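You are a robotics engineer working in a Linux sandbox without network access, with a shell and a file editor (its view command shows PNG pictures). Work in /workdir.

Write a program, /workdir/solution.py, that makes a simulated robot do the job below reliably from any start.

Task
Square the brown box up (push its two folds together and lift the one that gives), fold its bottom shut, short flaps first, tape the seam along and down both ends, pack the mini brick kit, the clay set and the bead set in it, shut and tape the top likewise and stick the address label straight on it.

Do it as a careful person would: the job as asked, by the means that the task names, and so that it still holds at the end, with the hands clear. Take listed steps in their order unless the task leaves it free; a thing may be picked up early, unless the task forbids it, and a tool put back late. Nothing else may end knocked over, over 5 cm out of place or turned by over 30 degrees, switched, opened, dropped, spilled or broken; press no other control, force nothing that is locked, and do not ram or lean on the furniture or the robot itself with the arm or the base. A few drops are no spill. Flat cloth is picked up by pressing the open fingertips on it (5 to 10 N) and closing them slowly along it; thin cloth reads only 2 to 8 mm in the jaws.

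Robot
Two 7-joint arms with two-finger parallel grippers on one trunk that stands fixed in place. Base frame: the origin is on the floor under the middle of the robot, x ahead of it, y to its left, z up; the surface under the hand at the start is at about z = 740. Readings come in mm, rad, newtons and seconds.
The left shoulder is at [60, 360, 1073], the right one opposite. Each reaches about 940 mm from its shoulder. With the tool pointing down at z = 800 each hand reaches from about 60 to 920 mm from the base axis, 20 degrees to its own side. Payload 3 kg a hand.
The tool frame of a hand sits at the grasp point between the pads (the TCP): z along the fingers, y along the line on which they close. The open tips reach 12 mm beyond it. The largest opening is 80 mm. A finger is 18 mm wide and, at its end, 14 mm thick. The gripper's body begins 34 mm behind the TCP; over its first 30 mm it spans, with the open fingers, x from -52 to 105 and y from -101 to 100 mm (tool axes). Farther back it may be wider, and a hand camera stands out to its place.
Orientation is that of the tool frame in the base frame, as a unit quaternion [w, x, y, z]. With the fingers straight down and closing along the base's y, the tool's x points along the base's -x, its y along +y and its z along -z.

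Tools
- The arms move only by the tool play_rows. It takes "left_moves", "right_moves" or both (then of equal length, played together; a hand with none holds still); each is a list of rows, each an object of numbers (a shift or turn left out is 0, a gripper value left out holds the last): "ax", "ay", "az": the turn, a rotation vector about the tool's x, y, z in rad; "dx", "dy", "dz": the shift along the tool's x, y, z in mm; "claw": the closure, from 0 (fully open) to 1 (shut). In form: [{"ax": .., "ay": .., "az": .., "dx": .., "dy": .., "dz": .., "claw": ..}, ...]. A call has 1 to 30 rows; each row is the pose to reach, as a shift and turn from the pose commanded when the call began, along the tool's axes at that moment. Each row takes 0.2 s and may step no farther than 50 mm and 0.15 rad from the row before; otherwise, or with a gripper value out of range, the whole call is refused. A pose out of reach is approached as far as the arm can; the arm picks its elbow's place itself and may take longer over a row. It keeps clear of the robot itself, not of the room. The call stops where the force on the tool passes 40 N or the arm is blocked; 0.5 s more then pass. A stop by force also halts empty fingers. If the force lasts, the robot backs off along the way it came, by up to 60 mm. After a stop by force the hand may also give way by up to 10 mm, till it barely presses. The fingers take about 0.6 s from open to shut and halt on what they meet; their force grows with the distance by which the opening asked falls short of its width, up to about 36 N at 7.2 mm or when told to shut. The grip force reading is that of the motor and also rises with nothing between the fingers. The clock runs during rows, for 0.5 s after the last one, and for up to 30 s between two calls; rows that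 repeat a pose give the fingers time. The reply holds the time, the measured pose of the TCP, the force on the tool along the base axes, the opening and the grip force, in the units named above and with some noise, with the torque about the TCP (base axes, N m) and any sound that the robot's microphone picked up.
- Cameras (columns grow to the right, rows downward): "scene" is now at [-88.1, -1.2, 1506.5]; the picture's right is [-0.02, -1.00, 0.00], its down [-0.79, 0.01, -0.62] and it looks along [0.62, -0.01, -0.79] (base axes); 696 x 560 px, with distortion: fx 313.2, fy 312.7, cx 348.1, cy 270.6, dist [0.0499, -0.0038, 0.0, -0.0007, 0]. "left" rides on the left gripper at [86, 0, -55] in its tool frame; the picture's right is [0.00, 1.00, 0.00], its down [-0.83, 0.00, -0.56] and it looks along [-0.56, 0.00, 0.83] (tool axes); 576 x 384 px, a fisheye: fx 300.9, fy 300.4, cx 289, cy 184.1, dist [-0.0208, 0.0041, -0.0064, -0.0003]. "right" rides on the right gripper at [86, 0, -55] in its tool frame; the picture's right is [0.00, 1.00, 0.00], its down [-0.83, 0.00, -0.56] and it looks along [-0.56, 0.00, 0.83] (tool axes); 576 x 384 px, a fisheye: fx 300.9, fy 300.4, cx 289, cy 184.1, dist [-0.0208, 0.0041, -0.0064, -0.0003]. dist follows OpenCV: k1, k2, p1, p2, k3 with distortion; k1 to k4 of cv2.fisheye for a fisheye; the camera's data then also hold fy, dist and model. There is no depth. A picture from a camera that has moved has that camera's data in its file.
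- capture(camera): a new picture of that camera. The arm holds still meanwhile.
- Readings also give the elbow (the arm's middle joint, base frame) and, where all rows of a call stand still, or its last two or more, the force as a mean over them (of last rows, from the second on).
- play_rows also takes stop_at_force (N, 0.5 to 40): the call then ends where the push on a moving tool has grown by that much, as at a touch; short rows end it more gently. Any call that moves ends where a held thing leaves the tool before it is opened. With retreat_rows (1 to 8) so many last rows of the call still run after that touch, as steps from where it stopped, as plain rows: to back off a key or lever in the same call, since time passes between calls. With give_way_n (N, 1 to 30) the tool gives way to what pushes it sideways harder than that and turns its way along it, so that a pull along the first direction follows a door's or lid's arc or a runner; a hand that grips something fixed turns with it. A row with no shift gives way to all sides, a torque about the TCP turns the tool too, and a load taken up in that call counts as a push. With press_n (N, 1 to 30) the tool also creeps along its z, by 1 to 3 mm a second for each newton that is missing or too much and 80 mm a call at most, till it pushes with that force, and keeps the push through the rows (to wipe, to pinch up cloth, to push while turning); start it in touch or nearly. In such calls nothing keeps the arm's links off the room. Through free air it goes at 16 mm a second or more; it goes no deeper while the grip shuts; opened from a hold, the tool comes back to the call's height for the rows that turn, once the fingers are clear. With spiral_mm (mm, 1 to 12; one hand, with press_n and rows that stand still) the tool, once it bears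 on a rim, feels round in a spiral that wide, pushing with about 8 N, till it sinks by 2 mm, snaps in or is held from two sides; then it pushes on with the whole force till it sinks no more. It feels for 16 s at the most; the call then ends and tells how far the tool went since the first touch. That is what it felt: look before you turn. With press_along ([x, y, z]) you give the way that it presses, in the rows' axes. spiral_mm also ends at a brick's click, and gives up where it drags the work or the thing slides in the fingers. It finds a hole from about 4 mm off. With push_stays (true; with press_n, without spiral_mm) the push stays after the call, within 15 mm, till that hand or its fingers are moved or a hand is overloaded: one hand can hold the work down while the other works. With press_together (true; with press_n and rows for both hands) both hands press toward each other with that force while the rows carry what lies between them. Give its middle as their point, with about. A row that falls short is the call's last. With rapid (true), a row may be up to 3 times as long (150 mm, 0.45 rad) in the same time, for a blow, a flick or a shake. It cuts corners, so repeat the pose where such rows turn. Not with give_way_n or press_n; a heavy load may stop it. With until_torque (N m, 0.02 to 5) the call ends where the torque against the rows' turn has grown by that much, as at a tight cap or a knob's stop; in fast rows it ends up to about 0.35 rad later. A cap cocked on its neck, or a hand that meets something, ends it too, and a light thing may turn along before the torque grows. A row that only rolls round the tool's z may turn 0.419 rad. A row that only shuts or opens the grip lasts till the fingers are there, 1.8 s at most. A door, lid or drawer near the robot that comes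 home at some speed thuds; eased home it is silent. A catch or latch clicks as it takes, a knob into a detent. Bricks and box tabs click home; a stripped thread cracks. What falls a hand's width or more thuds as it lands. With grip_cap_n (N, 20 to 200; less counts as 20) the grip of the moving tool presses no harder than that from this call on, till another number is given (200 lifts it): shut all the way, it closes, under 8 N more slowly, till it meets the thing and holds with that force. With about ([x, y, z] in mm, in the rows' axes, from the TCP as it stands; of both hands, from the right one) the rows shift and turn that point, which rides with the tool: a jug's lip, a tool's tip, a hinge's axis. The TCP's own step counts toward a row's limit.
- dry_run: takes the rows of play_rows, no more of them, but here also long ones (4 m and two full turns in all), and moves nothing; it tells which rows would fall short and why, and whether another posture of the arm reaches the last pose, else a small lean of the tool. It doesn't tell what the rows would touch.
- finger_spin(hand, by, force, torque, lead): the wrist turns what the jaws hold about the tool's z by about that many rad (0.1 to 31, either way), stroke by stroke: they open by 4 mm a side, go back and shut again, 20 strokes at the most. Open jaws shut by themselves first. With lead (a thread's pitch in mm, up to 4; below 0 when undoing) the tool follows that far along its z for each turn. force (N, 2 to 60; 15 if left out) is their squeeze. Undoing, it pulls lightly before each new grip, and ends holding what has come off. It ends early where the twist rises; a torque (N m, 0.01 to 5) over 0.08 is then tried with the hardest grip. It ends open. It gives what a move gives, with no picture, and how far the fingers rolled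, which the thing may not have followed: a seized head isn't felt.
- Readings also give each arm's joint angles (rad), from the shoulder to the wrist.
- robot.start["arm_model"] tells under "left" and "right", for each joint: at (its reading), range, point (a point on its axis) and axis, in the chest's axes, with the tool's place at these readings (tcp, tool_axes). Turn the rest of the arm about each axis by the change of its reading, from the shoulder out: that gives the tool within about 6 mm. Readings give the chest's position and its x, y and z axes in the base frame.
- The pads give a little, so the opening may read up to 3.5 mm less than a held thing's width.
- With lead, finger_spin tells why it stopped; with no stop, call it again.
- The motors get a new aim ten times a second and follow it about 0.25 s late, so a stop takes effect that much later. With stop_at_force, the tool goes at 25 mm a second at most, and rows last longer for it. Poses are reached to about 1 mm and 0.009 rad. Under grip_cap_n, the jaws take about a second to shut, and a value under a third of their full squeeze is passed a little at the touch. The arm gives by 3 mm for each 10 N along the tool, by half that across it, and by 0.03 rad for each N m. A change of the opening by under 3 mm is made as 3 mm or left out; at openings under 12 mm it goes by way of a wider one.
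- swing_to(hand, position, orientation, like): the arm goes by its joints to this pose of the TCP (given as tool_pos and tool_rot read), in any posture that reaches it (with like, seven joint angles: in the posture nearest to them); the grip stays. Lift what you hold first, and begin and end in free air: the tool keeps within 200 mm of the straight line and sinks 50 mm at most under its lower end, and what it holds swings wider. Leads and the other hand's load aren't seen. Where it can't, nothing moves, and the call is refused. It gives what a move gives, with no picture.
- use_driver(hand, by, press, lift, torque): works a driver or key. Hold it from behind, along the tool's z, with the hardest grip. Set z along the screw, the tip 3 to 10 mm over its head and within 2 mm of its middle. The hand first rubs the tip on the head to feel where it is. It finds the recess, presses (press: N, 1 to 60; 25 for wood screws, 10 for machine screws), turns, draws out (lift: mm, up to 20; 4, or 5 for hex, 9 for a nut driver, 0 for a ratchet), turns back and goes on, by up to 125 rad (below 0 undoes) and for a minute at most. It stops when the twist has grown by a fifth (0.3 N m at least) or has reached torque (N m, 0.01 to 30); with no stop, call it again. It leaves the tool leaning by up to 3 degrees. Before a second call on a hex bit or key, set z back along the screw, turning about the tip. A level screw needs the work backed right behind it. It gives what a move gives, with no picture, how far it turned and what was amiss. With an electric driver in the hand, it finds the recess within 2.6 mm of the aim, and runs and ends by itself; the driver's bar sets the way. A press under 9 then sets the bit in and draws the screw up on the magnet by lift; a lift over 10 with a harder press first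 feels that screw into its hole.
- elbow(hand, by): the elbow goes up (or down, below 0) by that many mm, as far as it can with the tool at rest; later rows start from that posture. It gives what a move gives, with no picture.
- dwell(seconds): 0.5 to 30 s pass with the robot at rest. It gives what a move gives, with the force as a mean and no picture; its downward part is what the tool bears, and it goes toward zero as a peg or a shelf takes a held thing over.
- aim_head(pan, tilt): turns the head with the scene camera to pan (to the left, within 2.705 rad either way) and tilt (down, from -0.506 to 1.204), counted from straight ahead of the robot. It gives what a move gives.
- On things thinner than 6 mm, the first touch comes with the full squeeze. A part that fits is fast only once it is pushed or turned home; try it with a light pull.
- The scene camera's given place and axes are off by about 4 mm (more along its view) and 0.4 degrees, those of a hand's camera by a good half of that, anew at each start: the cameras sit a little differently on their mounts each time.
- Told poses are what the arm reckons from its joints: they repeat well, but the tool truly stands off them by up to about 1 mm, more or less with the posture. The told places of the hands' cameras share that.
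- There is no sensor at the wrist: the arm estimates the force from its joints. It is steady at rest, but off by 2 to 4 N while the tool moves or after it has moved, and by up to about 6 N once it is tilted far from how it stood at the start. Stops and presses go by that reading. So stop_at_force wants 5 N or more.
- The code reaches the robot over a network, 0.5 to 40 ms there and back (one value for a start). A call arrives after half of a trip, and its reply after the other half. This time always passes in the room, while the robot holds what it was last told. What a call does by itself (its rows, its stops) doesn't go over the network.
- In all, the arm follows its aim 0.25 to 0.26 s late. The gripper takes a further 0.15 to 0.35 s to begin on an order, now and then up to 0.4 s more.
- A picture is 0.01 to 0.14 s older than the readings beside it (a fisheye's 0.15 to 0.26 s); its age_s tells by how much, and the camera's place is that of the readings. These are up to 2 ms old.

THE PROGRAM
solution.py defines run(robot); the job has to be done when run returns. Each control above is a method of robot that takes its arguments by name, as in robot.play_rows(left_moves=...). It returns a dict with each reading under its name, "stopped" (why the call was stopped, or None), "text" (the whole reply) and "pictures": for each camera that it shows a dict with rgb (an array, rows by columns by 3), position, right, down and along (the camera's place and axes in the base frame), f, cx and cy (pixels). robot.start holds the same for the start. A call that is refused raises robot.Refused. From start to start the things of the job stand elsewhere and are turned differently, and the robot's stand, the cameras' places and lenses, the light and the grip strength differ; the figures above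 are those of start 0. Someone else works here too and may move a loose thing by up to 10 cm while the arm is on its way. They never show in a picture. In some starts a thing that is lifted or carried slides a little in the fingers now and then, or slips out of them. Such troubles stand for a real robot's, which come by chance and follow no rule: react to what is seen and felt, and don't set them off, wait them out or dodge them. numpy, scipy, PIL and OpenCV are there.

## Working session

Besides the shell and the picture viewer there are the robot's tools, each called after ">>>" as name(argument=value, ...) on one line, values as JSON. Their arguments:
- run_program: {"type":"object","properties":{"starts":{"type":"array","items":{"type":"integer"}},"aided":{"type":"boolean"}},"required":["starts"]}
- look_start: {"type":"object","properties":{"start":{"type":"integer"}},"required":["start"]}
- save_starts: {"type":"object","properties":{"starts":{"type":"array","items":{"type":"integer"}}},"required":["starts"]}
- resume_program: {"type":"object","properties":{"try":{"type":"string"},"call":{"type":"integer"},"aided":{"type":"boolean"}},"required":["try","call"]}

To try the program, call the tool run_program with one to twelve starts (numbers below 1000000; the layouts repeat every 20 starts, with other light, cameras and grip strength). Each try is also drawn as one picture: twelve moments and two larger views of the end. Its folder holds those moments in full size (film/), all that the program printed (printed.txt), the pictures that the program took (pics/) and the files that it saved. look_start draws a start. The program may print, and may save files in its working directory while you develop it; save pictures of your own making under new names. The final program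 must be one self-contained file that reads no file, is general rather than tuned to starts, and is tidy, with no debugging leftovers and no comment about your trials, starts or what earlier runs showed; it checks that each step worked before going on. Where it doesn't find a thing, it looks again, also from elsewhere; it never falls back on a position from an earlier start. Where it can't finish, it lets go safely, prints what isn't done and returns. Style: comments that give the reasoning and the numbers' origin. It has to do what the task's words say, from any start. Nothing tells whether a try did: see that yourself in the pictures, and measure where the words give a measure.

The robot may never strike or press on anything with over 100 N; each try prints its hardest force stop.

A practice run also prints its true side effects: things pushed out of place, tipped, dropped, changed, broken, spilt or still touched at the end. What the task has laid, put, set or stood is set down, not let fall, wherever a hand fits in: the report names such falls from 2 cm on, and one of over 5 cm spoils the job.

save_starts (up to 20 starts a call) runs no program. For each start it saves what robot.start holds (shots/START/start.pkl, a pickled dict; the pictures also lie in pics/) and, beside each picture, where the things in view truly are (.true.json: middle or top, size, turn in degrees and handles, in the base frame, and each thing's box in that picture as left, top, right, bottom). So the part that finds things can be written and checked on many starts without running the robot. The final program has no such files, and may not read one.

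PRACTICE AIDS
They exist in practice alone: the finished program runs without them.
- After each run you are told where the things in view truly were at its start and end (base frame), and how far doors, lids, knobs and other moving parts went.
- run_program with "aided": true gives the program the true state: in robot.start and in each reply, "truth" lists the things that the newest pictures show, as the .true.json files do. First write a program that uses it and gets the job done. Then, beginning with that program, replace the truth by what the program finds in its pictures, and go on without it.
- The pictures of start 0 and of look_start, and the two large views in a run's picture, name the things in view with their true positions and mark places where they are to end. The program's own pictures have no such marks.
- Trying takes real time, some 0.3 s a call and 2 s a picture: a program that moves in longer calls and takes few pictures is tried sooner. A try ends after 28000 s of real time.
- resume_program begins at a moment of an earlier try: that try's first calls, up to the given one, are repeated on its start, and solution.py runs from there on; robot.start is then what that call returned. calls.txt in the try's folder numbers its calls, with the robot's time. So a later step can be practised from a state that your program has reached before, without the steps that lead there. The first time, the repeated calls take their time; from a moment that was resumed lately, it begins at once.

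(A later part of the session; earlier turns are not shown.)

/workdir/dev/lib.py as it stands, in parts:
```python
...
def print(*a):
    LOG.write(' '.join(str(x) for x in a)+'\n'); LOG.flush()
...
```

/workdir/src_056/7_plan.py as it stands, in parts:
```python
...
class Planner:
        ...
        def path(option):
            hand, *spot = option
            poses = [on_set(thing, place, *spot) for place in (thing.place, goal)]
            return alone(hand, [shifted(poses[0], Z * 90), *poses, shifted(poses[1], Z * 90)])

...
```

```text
truly, parts that move: brown box back top flap turns from 90 (shut) to 0 (open) degrees: 0 at the start, -82.8 to 90.3 on the way, 90.1 at the end; brown box back wall turns from 90 (shut) to 0 (open) degrees: 178 at the start, 45 to 178 on the way, 91.2 at the end; brown box front top flap turns from 90 (shut) to 0 (open) degrees: 0 at the start, -81.5 to 90.5 on the way, 90.1 at the end; brown box left top flap turns from 90 (shut) to 0 (open) degrees: 0 at the start, 0 to 120.5 on the way, 89.9 at the end; brown box left wall turns from 90 (shut) to 0 (open) degrees: 2 at the start, 2 to 135 on the way, 88.8 at the end; brown box back bottom flap turns from 90 (shut) to 0 (open) degrees: 0 at the start, 0 to 90.5 on the way, 90 at the end; brown box front bottom flap turns from 90 (shut) to 0 (open) degrees: 0 at the start, 0 to 90.5 on the way, 90 at the end; brown box left bottom flap turns from 90 (shut) to 0 (open) degrees: 0 at the start, 0 to 164.7 on the way, 89.7 at the end
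The box is packed, taped and labelled.

start 138: the program ran to its end; ended at 875 s after 685 calls; force stops 0; side effects: none; picture: runs/073_start138/film.png
truly, at the start (base frame, mm): brown box middle [394.0, -231.0, 742.0], turned -86.0 degrees; mini brick kit middle [315.0, 156.0, 760.0], turned -86.0 degrees; brown box inside top [349.0, -234.0, 828.0], turned -86.0 degrees; clay set middle [414.0, 227.0, 760.0], turned 109.0 degrees; bead set middle [642.0, -91.0, 757.0], turned 178.0 degrees; address label middle [437.0, 11.0, 815.0], turned -104.0 degrees; brown box back top flap middle [499.0, -394.0, 752.0], turned to 0.0 degrees (shut 90.0, open 0.0); brown box back wall middle [405.0, -400.0, 752.0], turned to 178.0 degrees (shut 90.0, open 0.0); label feeder middle [463.0, 5.0, 777.0], turned -104.0 degrees; brown box front top flap middle [487.0, -225.0, 742.0], turned to 0.0 degrees (shut 90.0, open 0.0); brown box left top flap middle [481.0, -190.0, 749.0], turned to 0.0 degrees (shut 90.0, open 0.0); brown box back bottom flap middle [311.0, -407.0, 752.0], turned to 0.0 degrees (shut 90.0, open 0.0); red tape gun middle [463.0, -612.0, 769.0], turned 25.0 degrees; brown box left wall middle [391.0, -196.0, 749.0], turned to 2.0 degrees (shut 90.0, open 0.0); brown box front bottom flap middle [300.0, -237.0, 742.0], turned to 0.0 degrees (shut 90.0, open 0.0); brown box left bottom flap middle [302.0, -202.0, 749.0], turned to 0.0 degrees (shut 90.0, open 0.0)
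truly, at the end (base frame, mm): brown box middle [522.0, -286.0, 792.0], turned -124.0 degrees; address label middle [405.0, -226.0, 845.0], turned 148.0 degrees; brown box left top flap middle [494.0, -173.0, 839.0], turned to 89.9 degrees (shut 90.0, open 0.0); brown box right top flap middle [405.0, -303.0, 839.0], turned to 89.9 degrees (shut 90.0, open 0.0); label feeder middle [463.0, 5.0, 777.0], turned -103.0 degrees; brown box front top flap middle [486.0, -262.0, 843.0], turned to 90.1 degrees (shut 90.0, open 0.0); brown box left wall middle [517.0, -137.0, 792.0], turned to 89.1 degrees (shut 90.0, open 0.0); brown box back top flap middle [413.0, -215.0, 843.0], turned to 90.1 degrees (shut 90.0, open 0.0); red tape gun middle [456.0, -611.0, 769.0], turned 25.0 degrees; brown box right wall middle [381.0, -339.0, 792.0], turned to 89.1 degrees (shut 90.0, open 0.0); brown box back wall middle [377.0, -191.0, 792.0], turned to 90.9 degrees (shut 90.0, open 0.0)
truly, parts that move: brown box back top flap turns from 90 (shut) to 0 (open) degrees: 0 at the start, -82.9 to 90.3 on the way, 90.1 at the end; brown box back wall turns from 90 (shut) to 0 (open) degrees: 178 at the start, 45.2 to 178 on the way, 90.9 at the end; brown box front top flap turns from 90 (shut) to 0 (open) degrees: 0 at the start, -81.8 to 90.5 on the way, 90.1 at the end; brown box left top flap turns from 90 (shut) to 0 (open) degrees: 0 at the start, 0 to 120 on the way, 89.9 at the end; brown box back bottom flap turns from 90 (shut) to 0 (open) degrees: 0 at the start, 0 to 90.5 on the way, 90 at the end; brown box left wall turns from 90 (shut) to 0 (open) degrees: 2 at the start, 2 to 134.8 on the way, 89.1 at the end; brown box front bottom flap turns from 90 (shut) to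 0 (open) degrees: 0 at the start, 0 to 90.4 on the way, 90 at the end; brown box left bottom flap turns from 90 (shut) to 0 (open) degrees: 0 at the start, 0 to 162.7 on the way, 89.7 at the end
The box is packed, taped and labelled.

start 139: the program ran to its end; ended at 844 s after 693 calls; force stops 0; side effects: none; picture: runs/073_start139/film.png
truly, at the start (base frame, mm): brown box middle [529.0, -124.0, 742.0], turned -110.0 degrees; mini brick kit middle [379.0, 134.0, 760.0], turned -94.0 degrees; brown box inside top [487.0, -108.0, 828.0], turned -110.0 degrees; clay set middle [510.0, 141.0, 760.0], turned -116.0 degrees; bead set middle [772.0, -132.0, 757.0], turned 101.0 degrees; address label middle [702.0, 155.0, 815.0], turned -91.0 degrees; brown box back wall middle [469.0, -283.0, 752.0], turned to 178.0 degrees (shut 90.0, open 0.0); brown box back bottom flap middle [382.0, -250.0, 752.0], turned to 0.0 degrees (shut 90.0, open 0.0); brown box back top flap middle [557.0, -316.0, 752.0], turned to 0.0 degrees (shut 90.0, open 0.0); label feeder middle [728.0, 155.0, 777.0], turned -91.0 degrees; brown box front bottom flap middle [441.0, -91.0, 742.0], turned to 0.0 degrees (shut 90.0, open 0.0); brown box left wall middle [541.0, -91.0, 749.0], turned to 2.0 degrees (shut 90.0, open 0.0); brown box left bottom flap middle [457.0, -60.0, 749.0], turned to 0.0 degrees (shut 90.0, open 0.0); brown box front top flap middle [617.0, -157.0, 742.0], turned to 0.0 degrees (shut 90.0, open 0.0); brown box left top flap middle [625.0, -123.0, 749.0], turned to 0.0 degrees (shut 90.0, open 0.0); red tape gun middle [582.0, -545.0, 769.0], turned 13.0 degrees
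truly, at the end (base frame, mm): brown box middle [506.0, -176.0, 792.0], turned -112.0 degrees; address label middle [380.0, -131.0, 846.0], turned 158.0 degrees; brown box left top flap middle [455.0, -73.0, 839.0], turned to 89.9 degrees (shut 90.0, open 0.0); brown box right top flap middle [394.0, -218.0, 839.0], turned to 89.9 degrees (shut 90.0, open 0.0); brown box left wall middle [470.0, -32.0, 792.0], turned to 88.8 degrees (shut 90.0, open 0.0); brown box front top flap middle [466.0, -160.0, 843.0], turned to 90.1 degrees (shut 90.0, open 0.0); brown box right wall middle [379.0, -258.0, 792.0], turned to 88.8 degrees (shut 90.0, open 0.0); brown box back top flap middle [384.0, -131.0, 843.0], turned to 90.1 degrees (shut 90.0, open 0.0); red tape gun middle [587.0, -544.0, 769.0], turned 14.0 degrees; brown box back wall middle [344.0, -114.0, 792.0], turned to 91.2 degrees (shut 90.0, open 0.0); label feeder middle [728.0, 155.0, 777.0], turned -91.0 degrees
truly, parts that move: brown box back wall turns from 90 (shut) to 0 (open) degrees: 178 at the start, 45 to 178 on the way, 91.2 at the end; brown box back bottom flap turns from 90 (shut) to 0 (open) degrees: 0 at the start, 0 to 90.5 on the way, 90 at the end; brown box back top flap turns from 90 (shut) to 0 (open) degrees: 0 at the start, -82.7 to 90.3 on the way, 90.1 at the end; brown box front bottom flap turns from 90 (shut) to 0 (open) degrees: 0 at the start, 0 to 90.4 on the way, 90 at the end; brown box left wall turns from 90 (shut) to 0 (open) degrees: 2 at the start, 2 to 135 on the way, 88.8 at the end; brown box left bottom flap turns from 90 (shut) to 0 (open) degrees: 0 at the start, 0 to 162.7 on the way, 89.7 at the end; brown box front top flap turns from 90 (shut) to 0 (open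) degrees: 0 at the start, -82.1 to 90.5 on the way, 90.1 at the end; brown box left top flap turns from 90 (shut) to 0 (open) degrees: 0 at the start, 0 to 119.1 on the way, 89.9 at the end
The box is packed, taped and labelled.
```

```bash
cd /workdir && cmp solution.py final_073.py && echo same && ls -d runs/073_* && ls runs/073_start123 && ls runs/073_start123/pics | grep png | sort -n | tail -30
```

```text
same
runs/073_start123
runs/073_start125
runs/073_start126
runs/073_start127
runs/073_start128
runs/073_start129
runs/073_start130
runs/073_start131
runs/073_start133
runs/073_start135
runs/073_start138
runs/073_start139
calls.txt
film
film.png
pics
printed.txt
solution.py
534_scene.png
535_left.png
536_right.png
540_scene.png
541_left.png
542_right.png
550_scene.png
551_left.png
552_right.png
561_scene.png
562_left.png
563_right.png
586_scene.png
587_right.png
592_right.png
686_right.png
693_scene.png
694_left.png
695_right.png
696_scene.png
697_left.png
698_right.png
704_left.png
709_left.png
753_scene.png
754_left.png
755_right.png
756_scene.png
757_left.png
758_right.png
```

```bash
cd /workdir && mkdir -p check && cat > check/mont073.py <<'E'
import glob,os
from PIL import Image, ImageDraw
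runs=sorted(glob.glob('runs/073_start*'))
def pics(r,cam):
    return sorted(glob.glob(r+'/pics/*_%s.png'%cam),key=lambda p:int(os.path.basename(p).split('_')[0]))
W,H=306,260
M=Image.new('RGB',(W*6,H*4))
for i,r in enumerate(runs):
    a=Image.open(pics(r,'right')[-1]).crop((270,0,576,260))
    b=Image.open(pics(r,'left')[-1]).crop((20,0,326,260))
    x,y=(i%3)*2*W,(i//3)*H
    M.paste(a,(x,y));M.paste(b,(x+W,y))
    ImageDraw.Draw(M).text((x+3,y+3),r[-3:],fill=(255,0,0))
M.save('check/top073.png')
E
python3 check/mont073.py; ls runs/073_start123/film; ls runs/073_start123/pics | grep png | sort -n | tr '\n' ' '; cat runs/073_start123/printed.txt | tail -20
```

```text
00_0s.png
01_61s.png
02_116s.png
03_201s.png
04_365s.png
05_444s.png
06_518s.png
07_581s.png
08_663s.png
09_829s.png
10_874s.png
11_912s.png
000_left.png 000_right.png 000_scene.png 005_scene.png 006_left.png 007_right.png 010_scene.png 011_left.png 012_right.png 019_scene.png 020_left.png 021_right.png 032_scene.png 033_left.png 034_right.png 042_scene.png 043_left.png 044_right.png 098_scene.png 099_left.png 100_right.png 108_scene.png 109_left.png 110_right.png 134_scene.png 135_left.png 136_right.png 142_scene.png 143_left.png 144_right.png 153_scene.png 154_left.png 155_right.png 165_scene.png 166_left.png 167_right.png 187_scene.png 188_right.png 193_right.png 295_right.png 302_scene.png 303_left.png 304_right.png 323_scene.png 324_left.png 325_right.png 331_scene.png 332_left.png 333_right.png 359_scene.png 360_left.png 361_right.png 372_scene.png 373_left.png 374_right.png 383_scene.png 384_left.png 385_right.png 391_scene.png 392_left.png 394_left.png 416_scene.png 417_left.png 418_right.png 425_scene.png 426_left.png 427_right.png 430_scene.png 431_left.png 432_right.png 438_scene.png 439_right.png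 441_right.png 446_scene.png 447_right.png 461_right.png 465_scene.png 466_left.png 467_right.png 473_scene.png 474_right.png 476_right.png 481_scene.png 482_right.png 494_right.png 498_scene.png 499_left.png 500_right.png 506_scene.png 507_left.png 509_left.png 514_scene.png 515_left.png 528_left.png 534_scene.png 535_left.png 536_right.png 540_scene.png 541_left.png 542_right.png 550_scene.png 551_left.png 552_right.png 561_scene.png 562_left.png 563_right.png 586_scene.png 587_right.png 592_right.png 686_right.png 693_scene.png 694_left.png 695_right.png 696_scene.png 697_left.png 698_right.png 704_left.png 709_left.png 753_scene.png 754_left.png 755_right.png 756_scene.png 757_left.png 758_right.png The box is packed, taped and labelled.
```

View /workdir/check/top073.png

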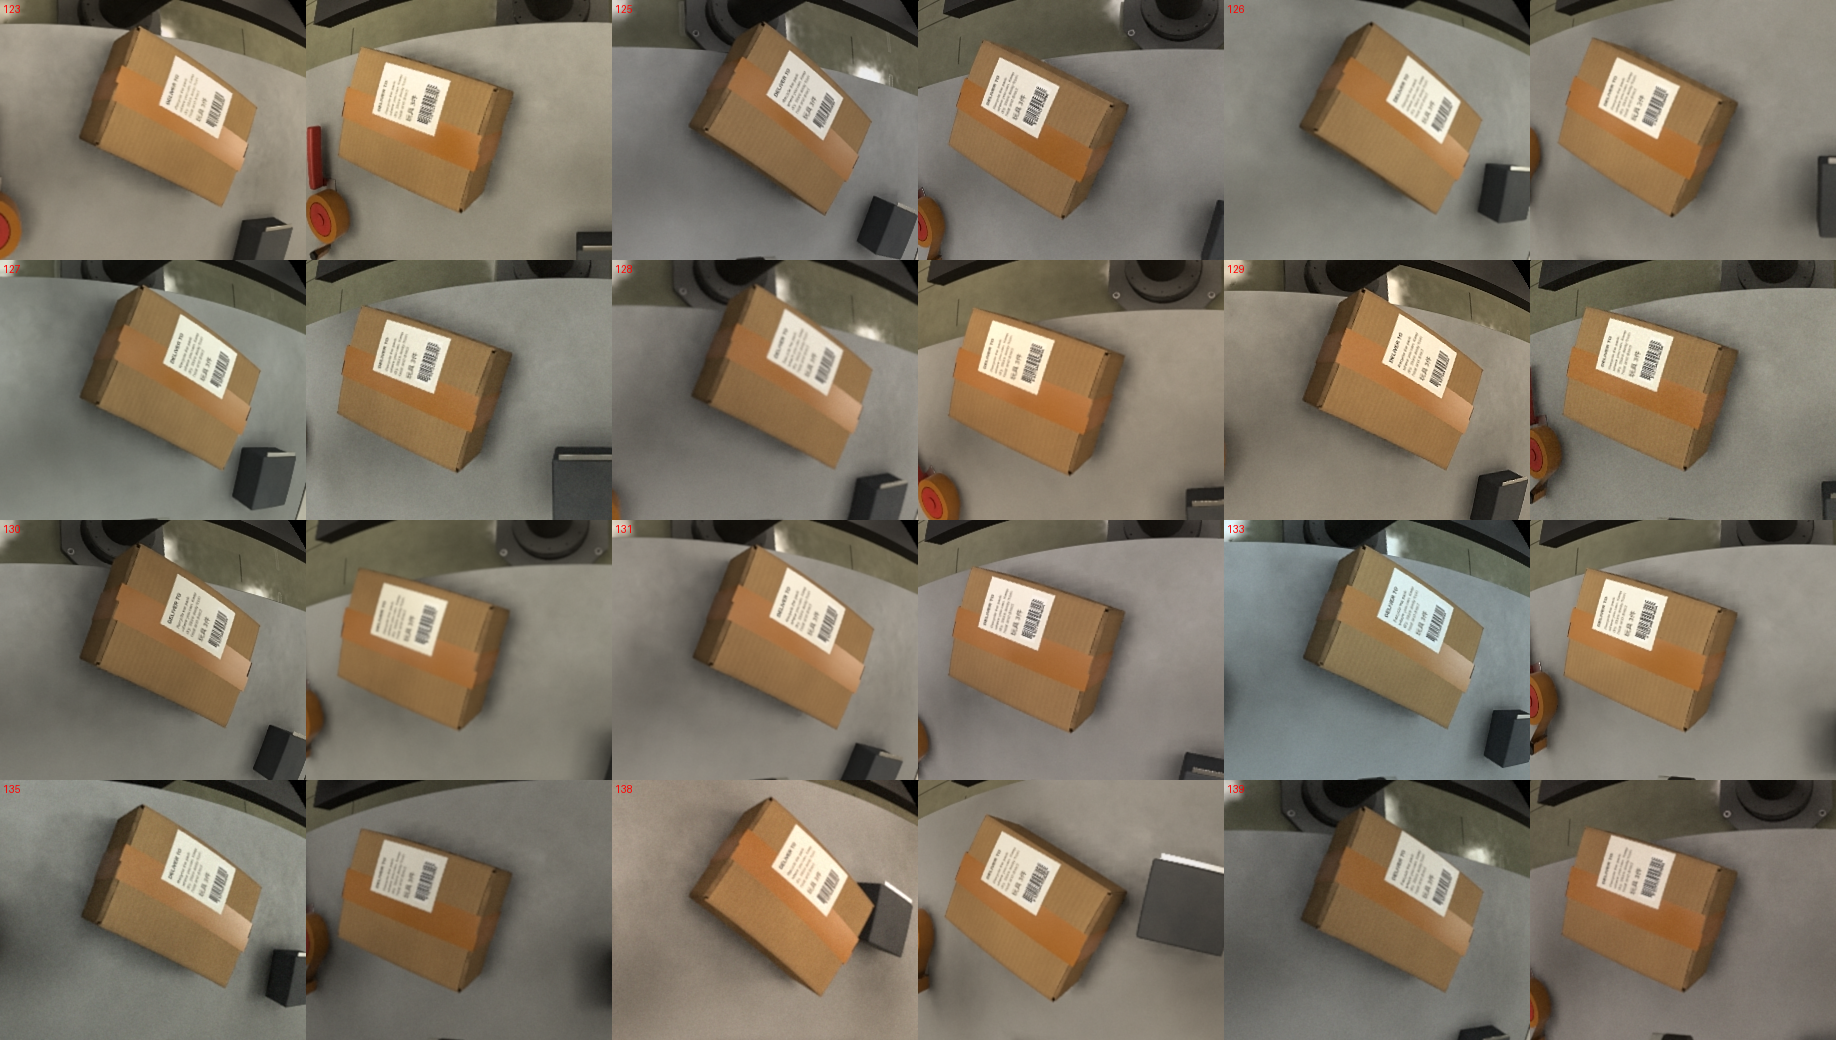

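```bash
cd /workdir && cat > check/mont073b.py <<'E'
import glob,os
from PIL import Image, ImageDraw
runs=sorted(glob.glob('runs/073_start*'))
def num(p): return int(os.path.basename(p).split('_')[0])
def pics(r,cam):
    return sorted(glob.glob(r+'/pics/*_%s.png'%cam),key=num)
def triples(r):
    s={num(p) for p in pics(r,'scene')};l={num(p) for p in pics(r,'left')};rr={num(p) for p in pics(r,'right')}
    return [n for n in sorted(s) if n+1 in l and n+2 in rr]
for r in runs: print(r[-3:],triples(r))
# after the bottom is taped: the first full look after the longest early gap
W,H=306,260
M=Image.new('RGB',(W*6,H*4))
for i,r in enumerate(runs):
    t=triples(r)
    gaps=[(b-a,b) for a,b in zip(t,t[1:]) if b-a>100]
    n=gaps[0][1]
    a=Image.open(r+'/pics/%03d_right.png'%(n+2)).crop((220,0,576,302)).resize((W,H))
    b=Image.open(r+'/pics/%03d_left.png'%(n+1)).crop((0,0,356,302)).resize((W,H))
    x,y=(i%3)*2*W,(i//3)*H
    M.paste(a,(x,y));M.paste(b,(x+W,y))
    ImageDraw.Draw(M).text((x+3,y+3),r[-3:]+' %d'%n,fill=(255,0,0))
M.save('check/bottom073.png')
M=Image.new('RGB',(W*6,H*4))
for i,r in enumerate(runs):
    t=triples(r)
    gaps=[(k) for k,(a,b) in enumerate(zip(t,t[1:])) if b-a>100]
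    k=gaps[-1]
    n=t[k-3]; m=t[k-2]
    a=Image.open(r+'/pics/%03d_right.png'%(n+2)).resize((W,204))
    b=Image.open(r+'/pics/%03d_left.png'%(n+1)).resize((W,204))
    x,y=(i%3)*2*W,(i//3)*H
    M.paste(a,(x,y));M.paste(b,(x+W,y))
    ImageDraw.Draw(M).text((x+3,y+3),r[-3:]+' %d'%n,fill=(255,0,0))
M.save('check/inside073.png')
E
python3 check/mont073b.py
```

```text
123 [5, 10, 19, 32, 42, 98, 108, 134, 142, 153, 165, 302, 323, 331, 359, 372, 383, 416, 425, 430, 465, 498, 534, 540, 550, 561, 693, 696, 753, 756]
125 [5, 10, 17, 31, 41, 97, 107, 133, 141, 153, 165, 299, 323, 329, 355, 363, 374, 382, 391, 396, 431, 464, 478, 501, 537, 543, 553, 564, 692, 695, 751, 754]
126 [5, 10, 19, 32, 42, 97, 107, 133, 141, 153, 165, 312, 346, 370, 378, 406, 412, 423, 456, 465, 470, 503, 536, 572, 578, 588, 599, 731, 734, 791, 794]
127 [5, 10, 19, 73, 83, 106, 112, 124, 136, 270, 297, 303, 328, 336, 347, 355, 367, 372, 406, 439, 476, 482, 492, 503, 637, 640, 696, 699]
128 [5, 10, 48, 61, 71, 127, 136, 160, 168, 179, 192, 329, 351, 359, 383, 395, 406, 414, 425, 430, 465, 498, 530, 538, 548, 559, 684, 687, 744, 747]
129 [6, 11, 23, 36, 73, 86, 96, 149, 159, 185, 193, 204, 216, 349, 370, 376, 400, 408, 419, 459, 468, 473, 507, 540, 572, 578, 588, 599, 730, 733, 790, 793]
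130 [5, 10, 19, 74, 84, 114, 122, 134, 145, 280, 301, 309, 335, 347, 358, 366, 377, 382, 417, 453, 483, 514, 520, 530, 541, 669, 672, 731, 734]
131 [6, 11, 20, 33, 43, 97, 107, 130, 138, 150, 162, 296, 319, 325, 349, 357, 368, 400, 409, 414, 446, 480, 514, 522, 532, 543, 678, 681, 739, 742]
133 [6, 11, 20, 75, 85, 110, 119, 131, 143, 278, 301, 309, 335, 341, 352, 384, 393, 398, 430, 463, 497, 505, 515, 526, 655, 658, 721, 724]
135 [5, 10, 19, 73, 83, 108, 116, 128, 141, 275, 301, 309, 332, 354, 390, 401, 409, 418, 423, 457, 479, 513, 548, 554, 564, 575, 704, 707, 768, 771]
138 [5, 10, 20, 35, 45, 99, 108, 133, 139, 151, 163, 293, 315, 323, 347, 354, 365, 373, 382, 387, 422, 454, 490, 498, 508, 519, 655, 658, 719, 722]
139 [5, 10, 19, 33, 41, 98, 105, 127, 135, 147, 159, 295, 316, 324, 353, 365, 376, 384, 395, 400, 435, 468, 501, 509, 519, 530, 663, 666, 725, 728]
```

View /workdir/check/bottom073.png

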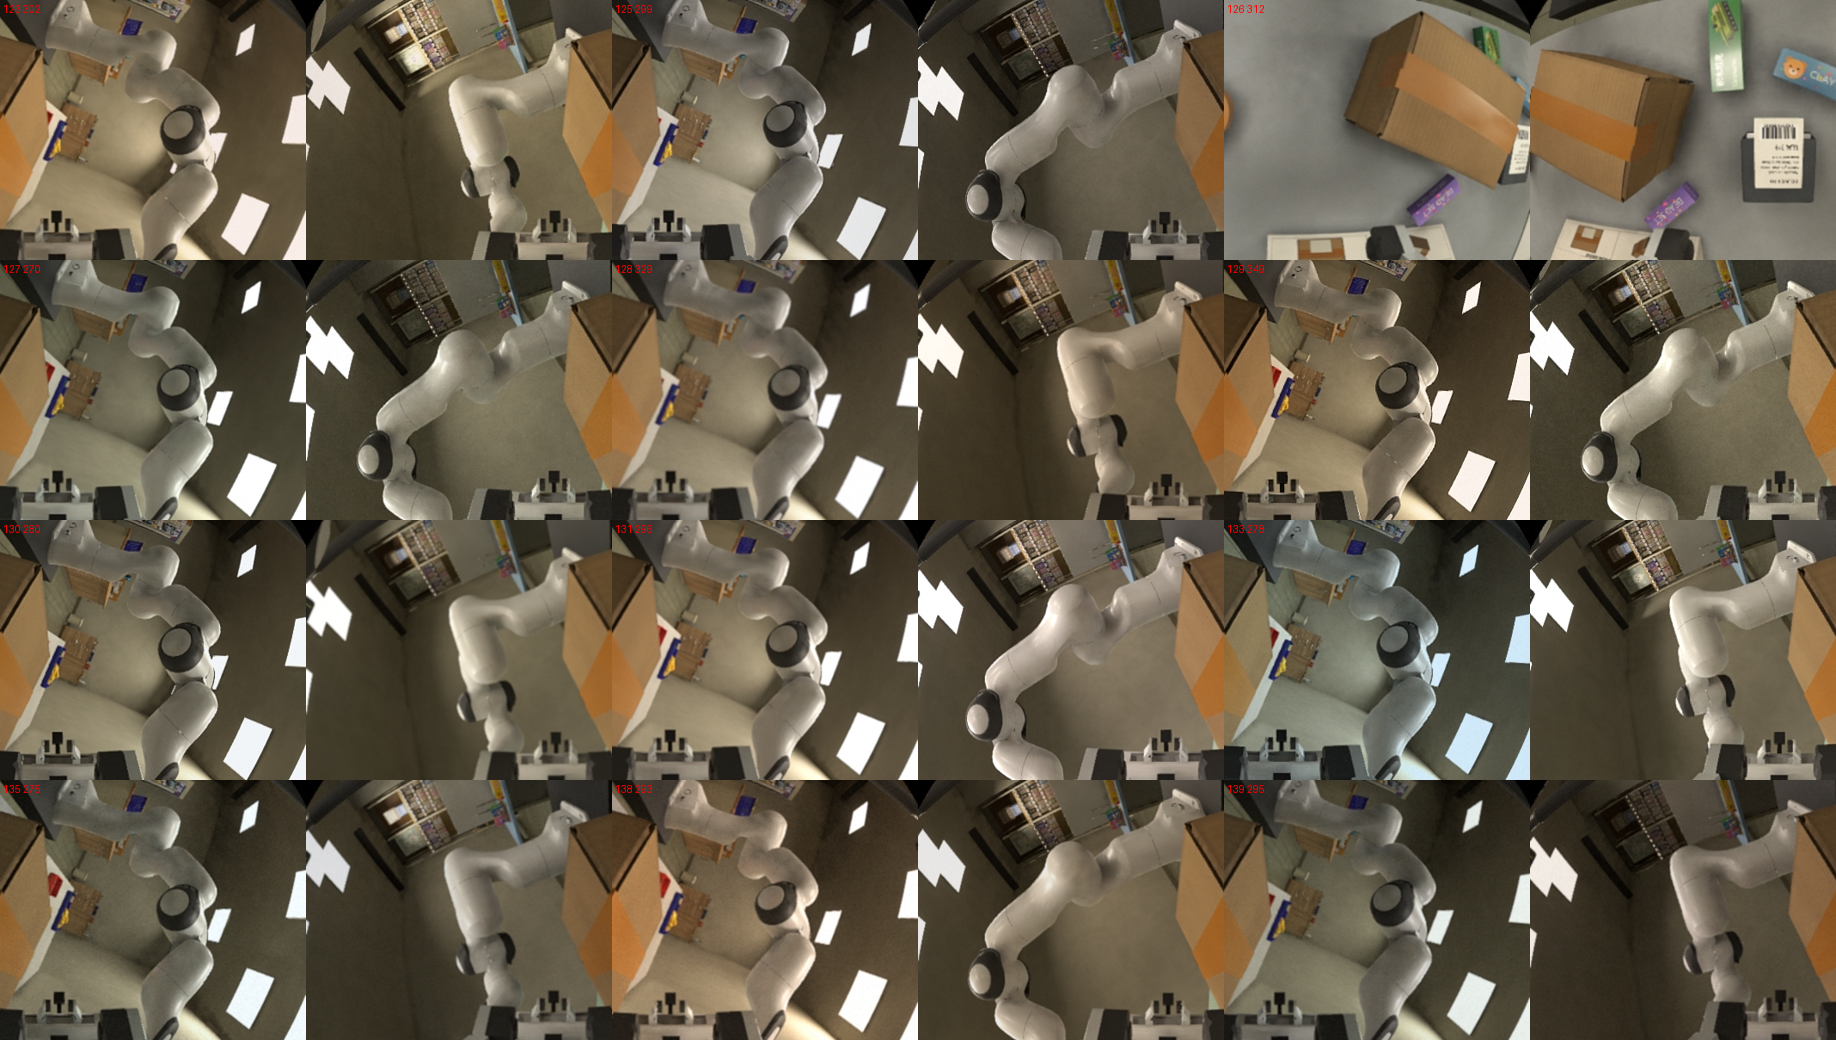

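View /workdir/check/inside073.png

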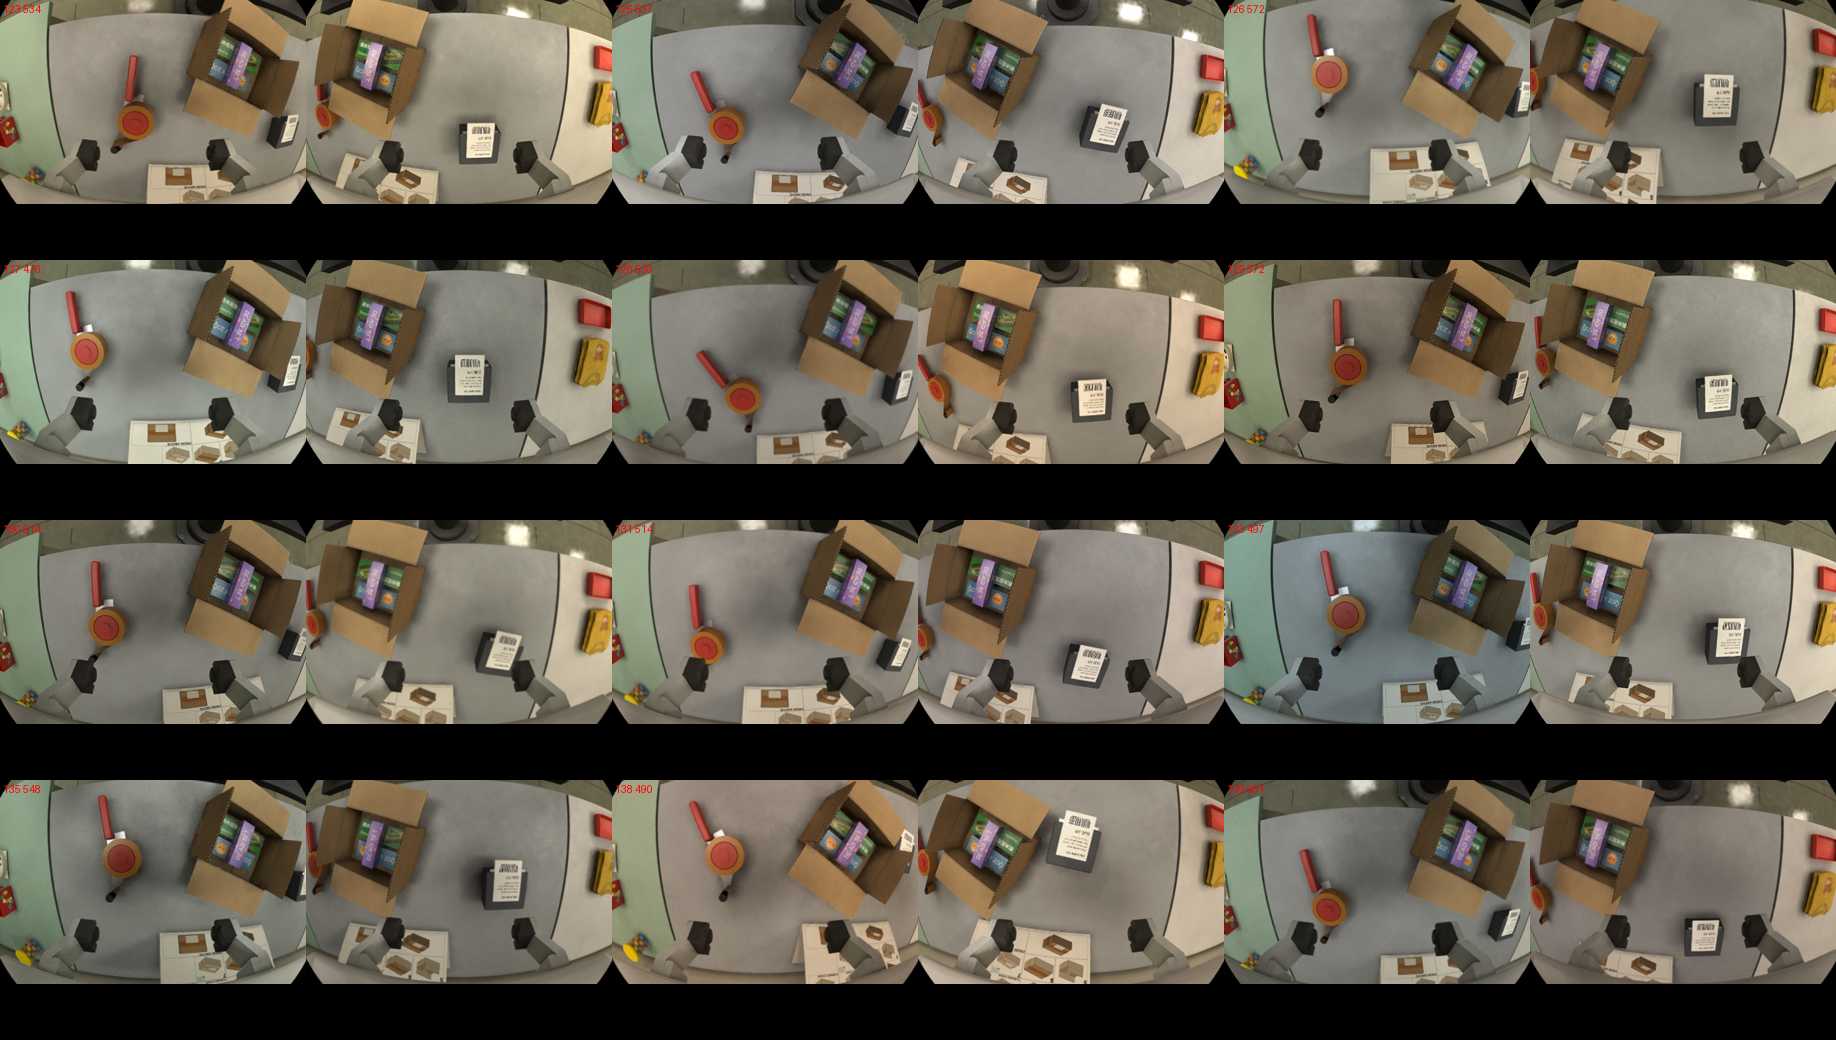

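```bash
cd /workdir && cat > check/mont073c.py <<'E'
import glob,os
from PIL import Image, ImageDraw
ns={'123':302,'125':299,'126':312,'127':270,'128':329,'129':349,'130':280,'131':296,'133':278,'135':275,'138':293,'139':295}
W,H=440,330
M=Image.new('RGB',(W*4,H*3))
for i,(s,n) in enumerate(ns.items()):
    a=Image.open('runs/073_start%s/pics/%03d_scene.png'%(s,n)).crop((188,170,508,410)).resize((W,H),Image.LANCZOS)
    x,y=(i%4)*W,(i//4)*H
    M.paste(a,(x,y)); ImageDraw.Draw(M).text((x+3,y+3),s,fill=(255,0,0))
M.save('check/seam073.png')
E
python3 check/mont073c.py; for d in runs/073_start*; do cmp -s $d/solution.py solution.py && echo -n "$d same: "; cat $d/printed.txt | tr '\n' '|'; echo; done; grep -nE "open\(|pickle|np\.load|imread|truth" solution.py | head
```

```text
runs/073_start123 same: The box is packed, taped and labelled.|
runs/073_start125 same: The box is packed, taped and labelled.|
runs/073_start126 same: The box is packed, taped and labelled.|
runs/073_start127 same: The box is packed, taped and labelled.|
runs/073_start128 same: The box is packed, taped and labelled.|
runs/073_start129 same: The box is packed, taped and labelled.|
runs/073_start130 same: The box is packed, taped and labelled.|
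runs/073_start131 same: The box is packed, taped and labelled.|
runs/073_start133 same: The box is packed, taped and labelled.|
runs/073_start135 same: The box is packed, taped and labelled.|
runs/073_start138 same: The box is packed, taped and labelled.|
runs/073_start139 same: The box is packed, taped and labelled.|
```

View /workdir/check/seam073.png

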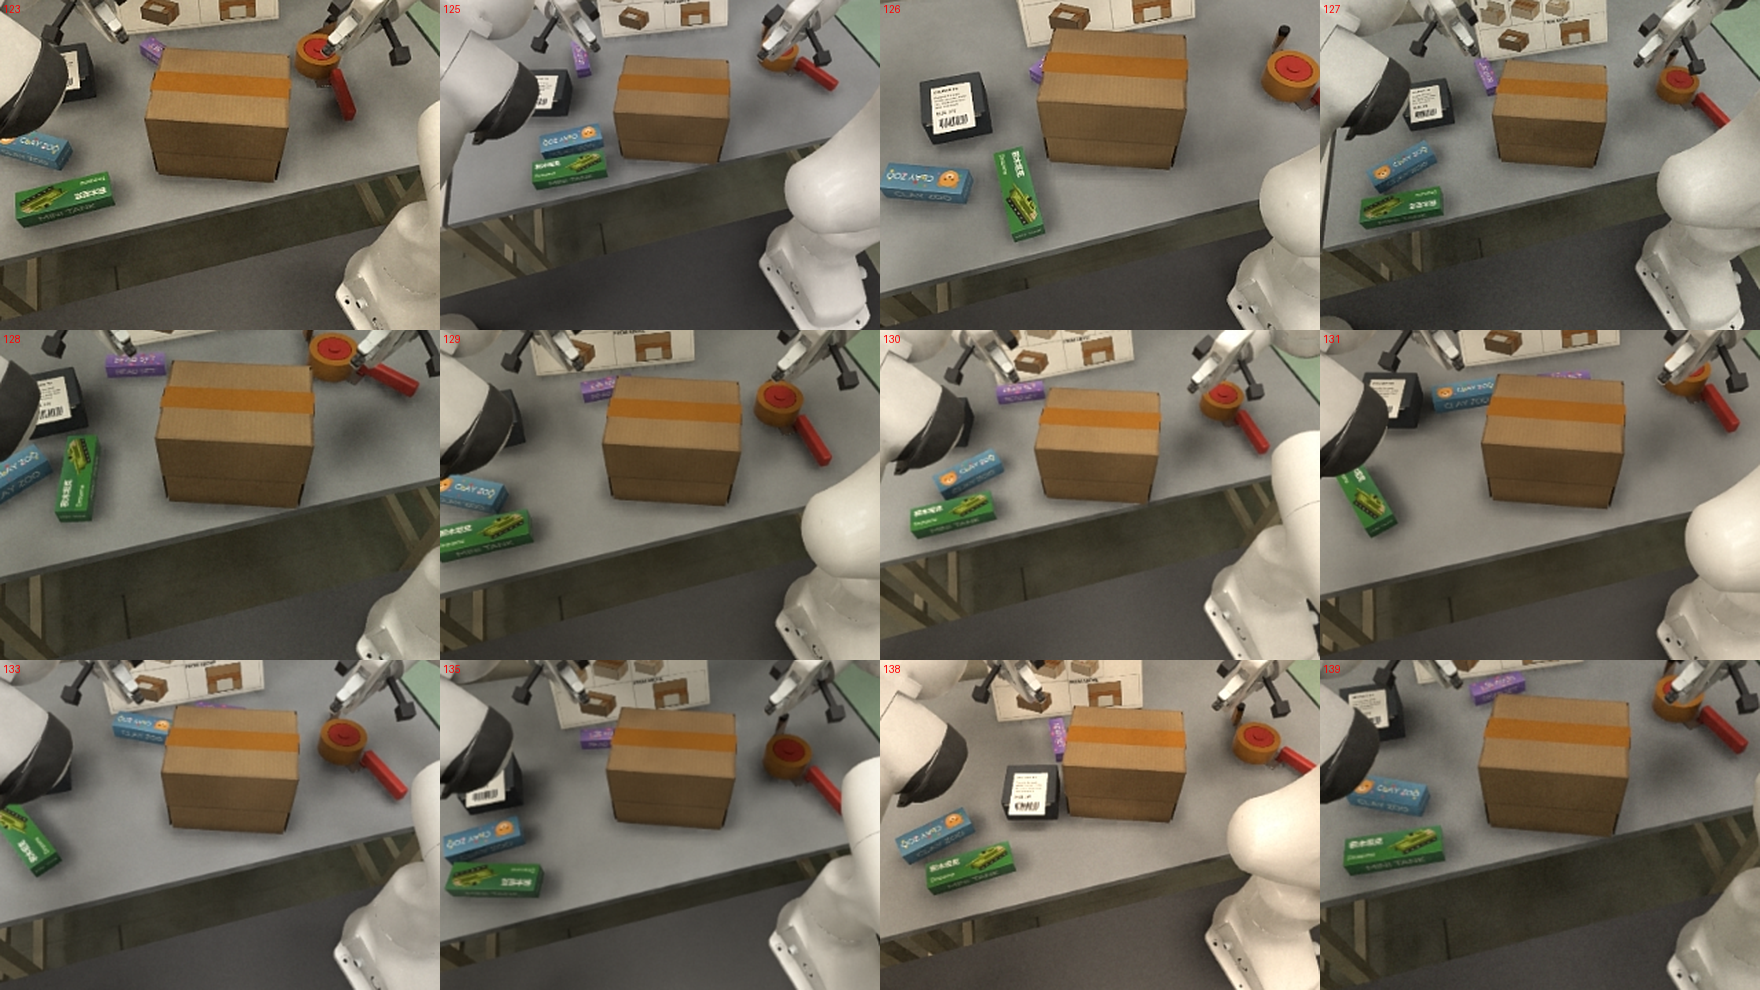

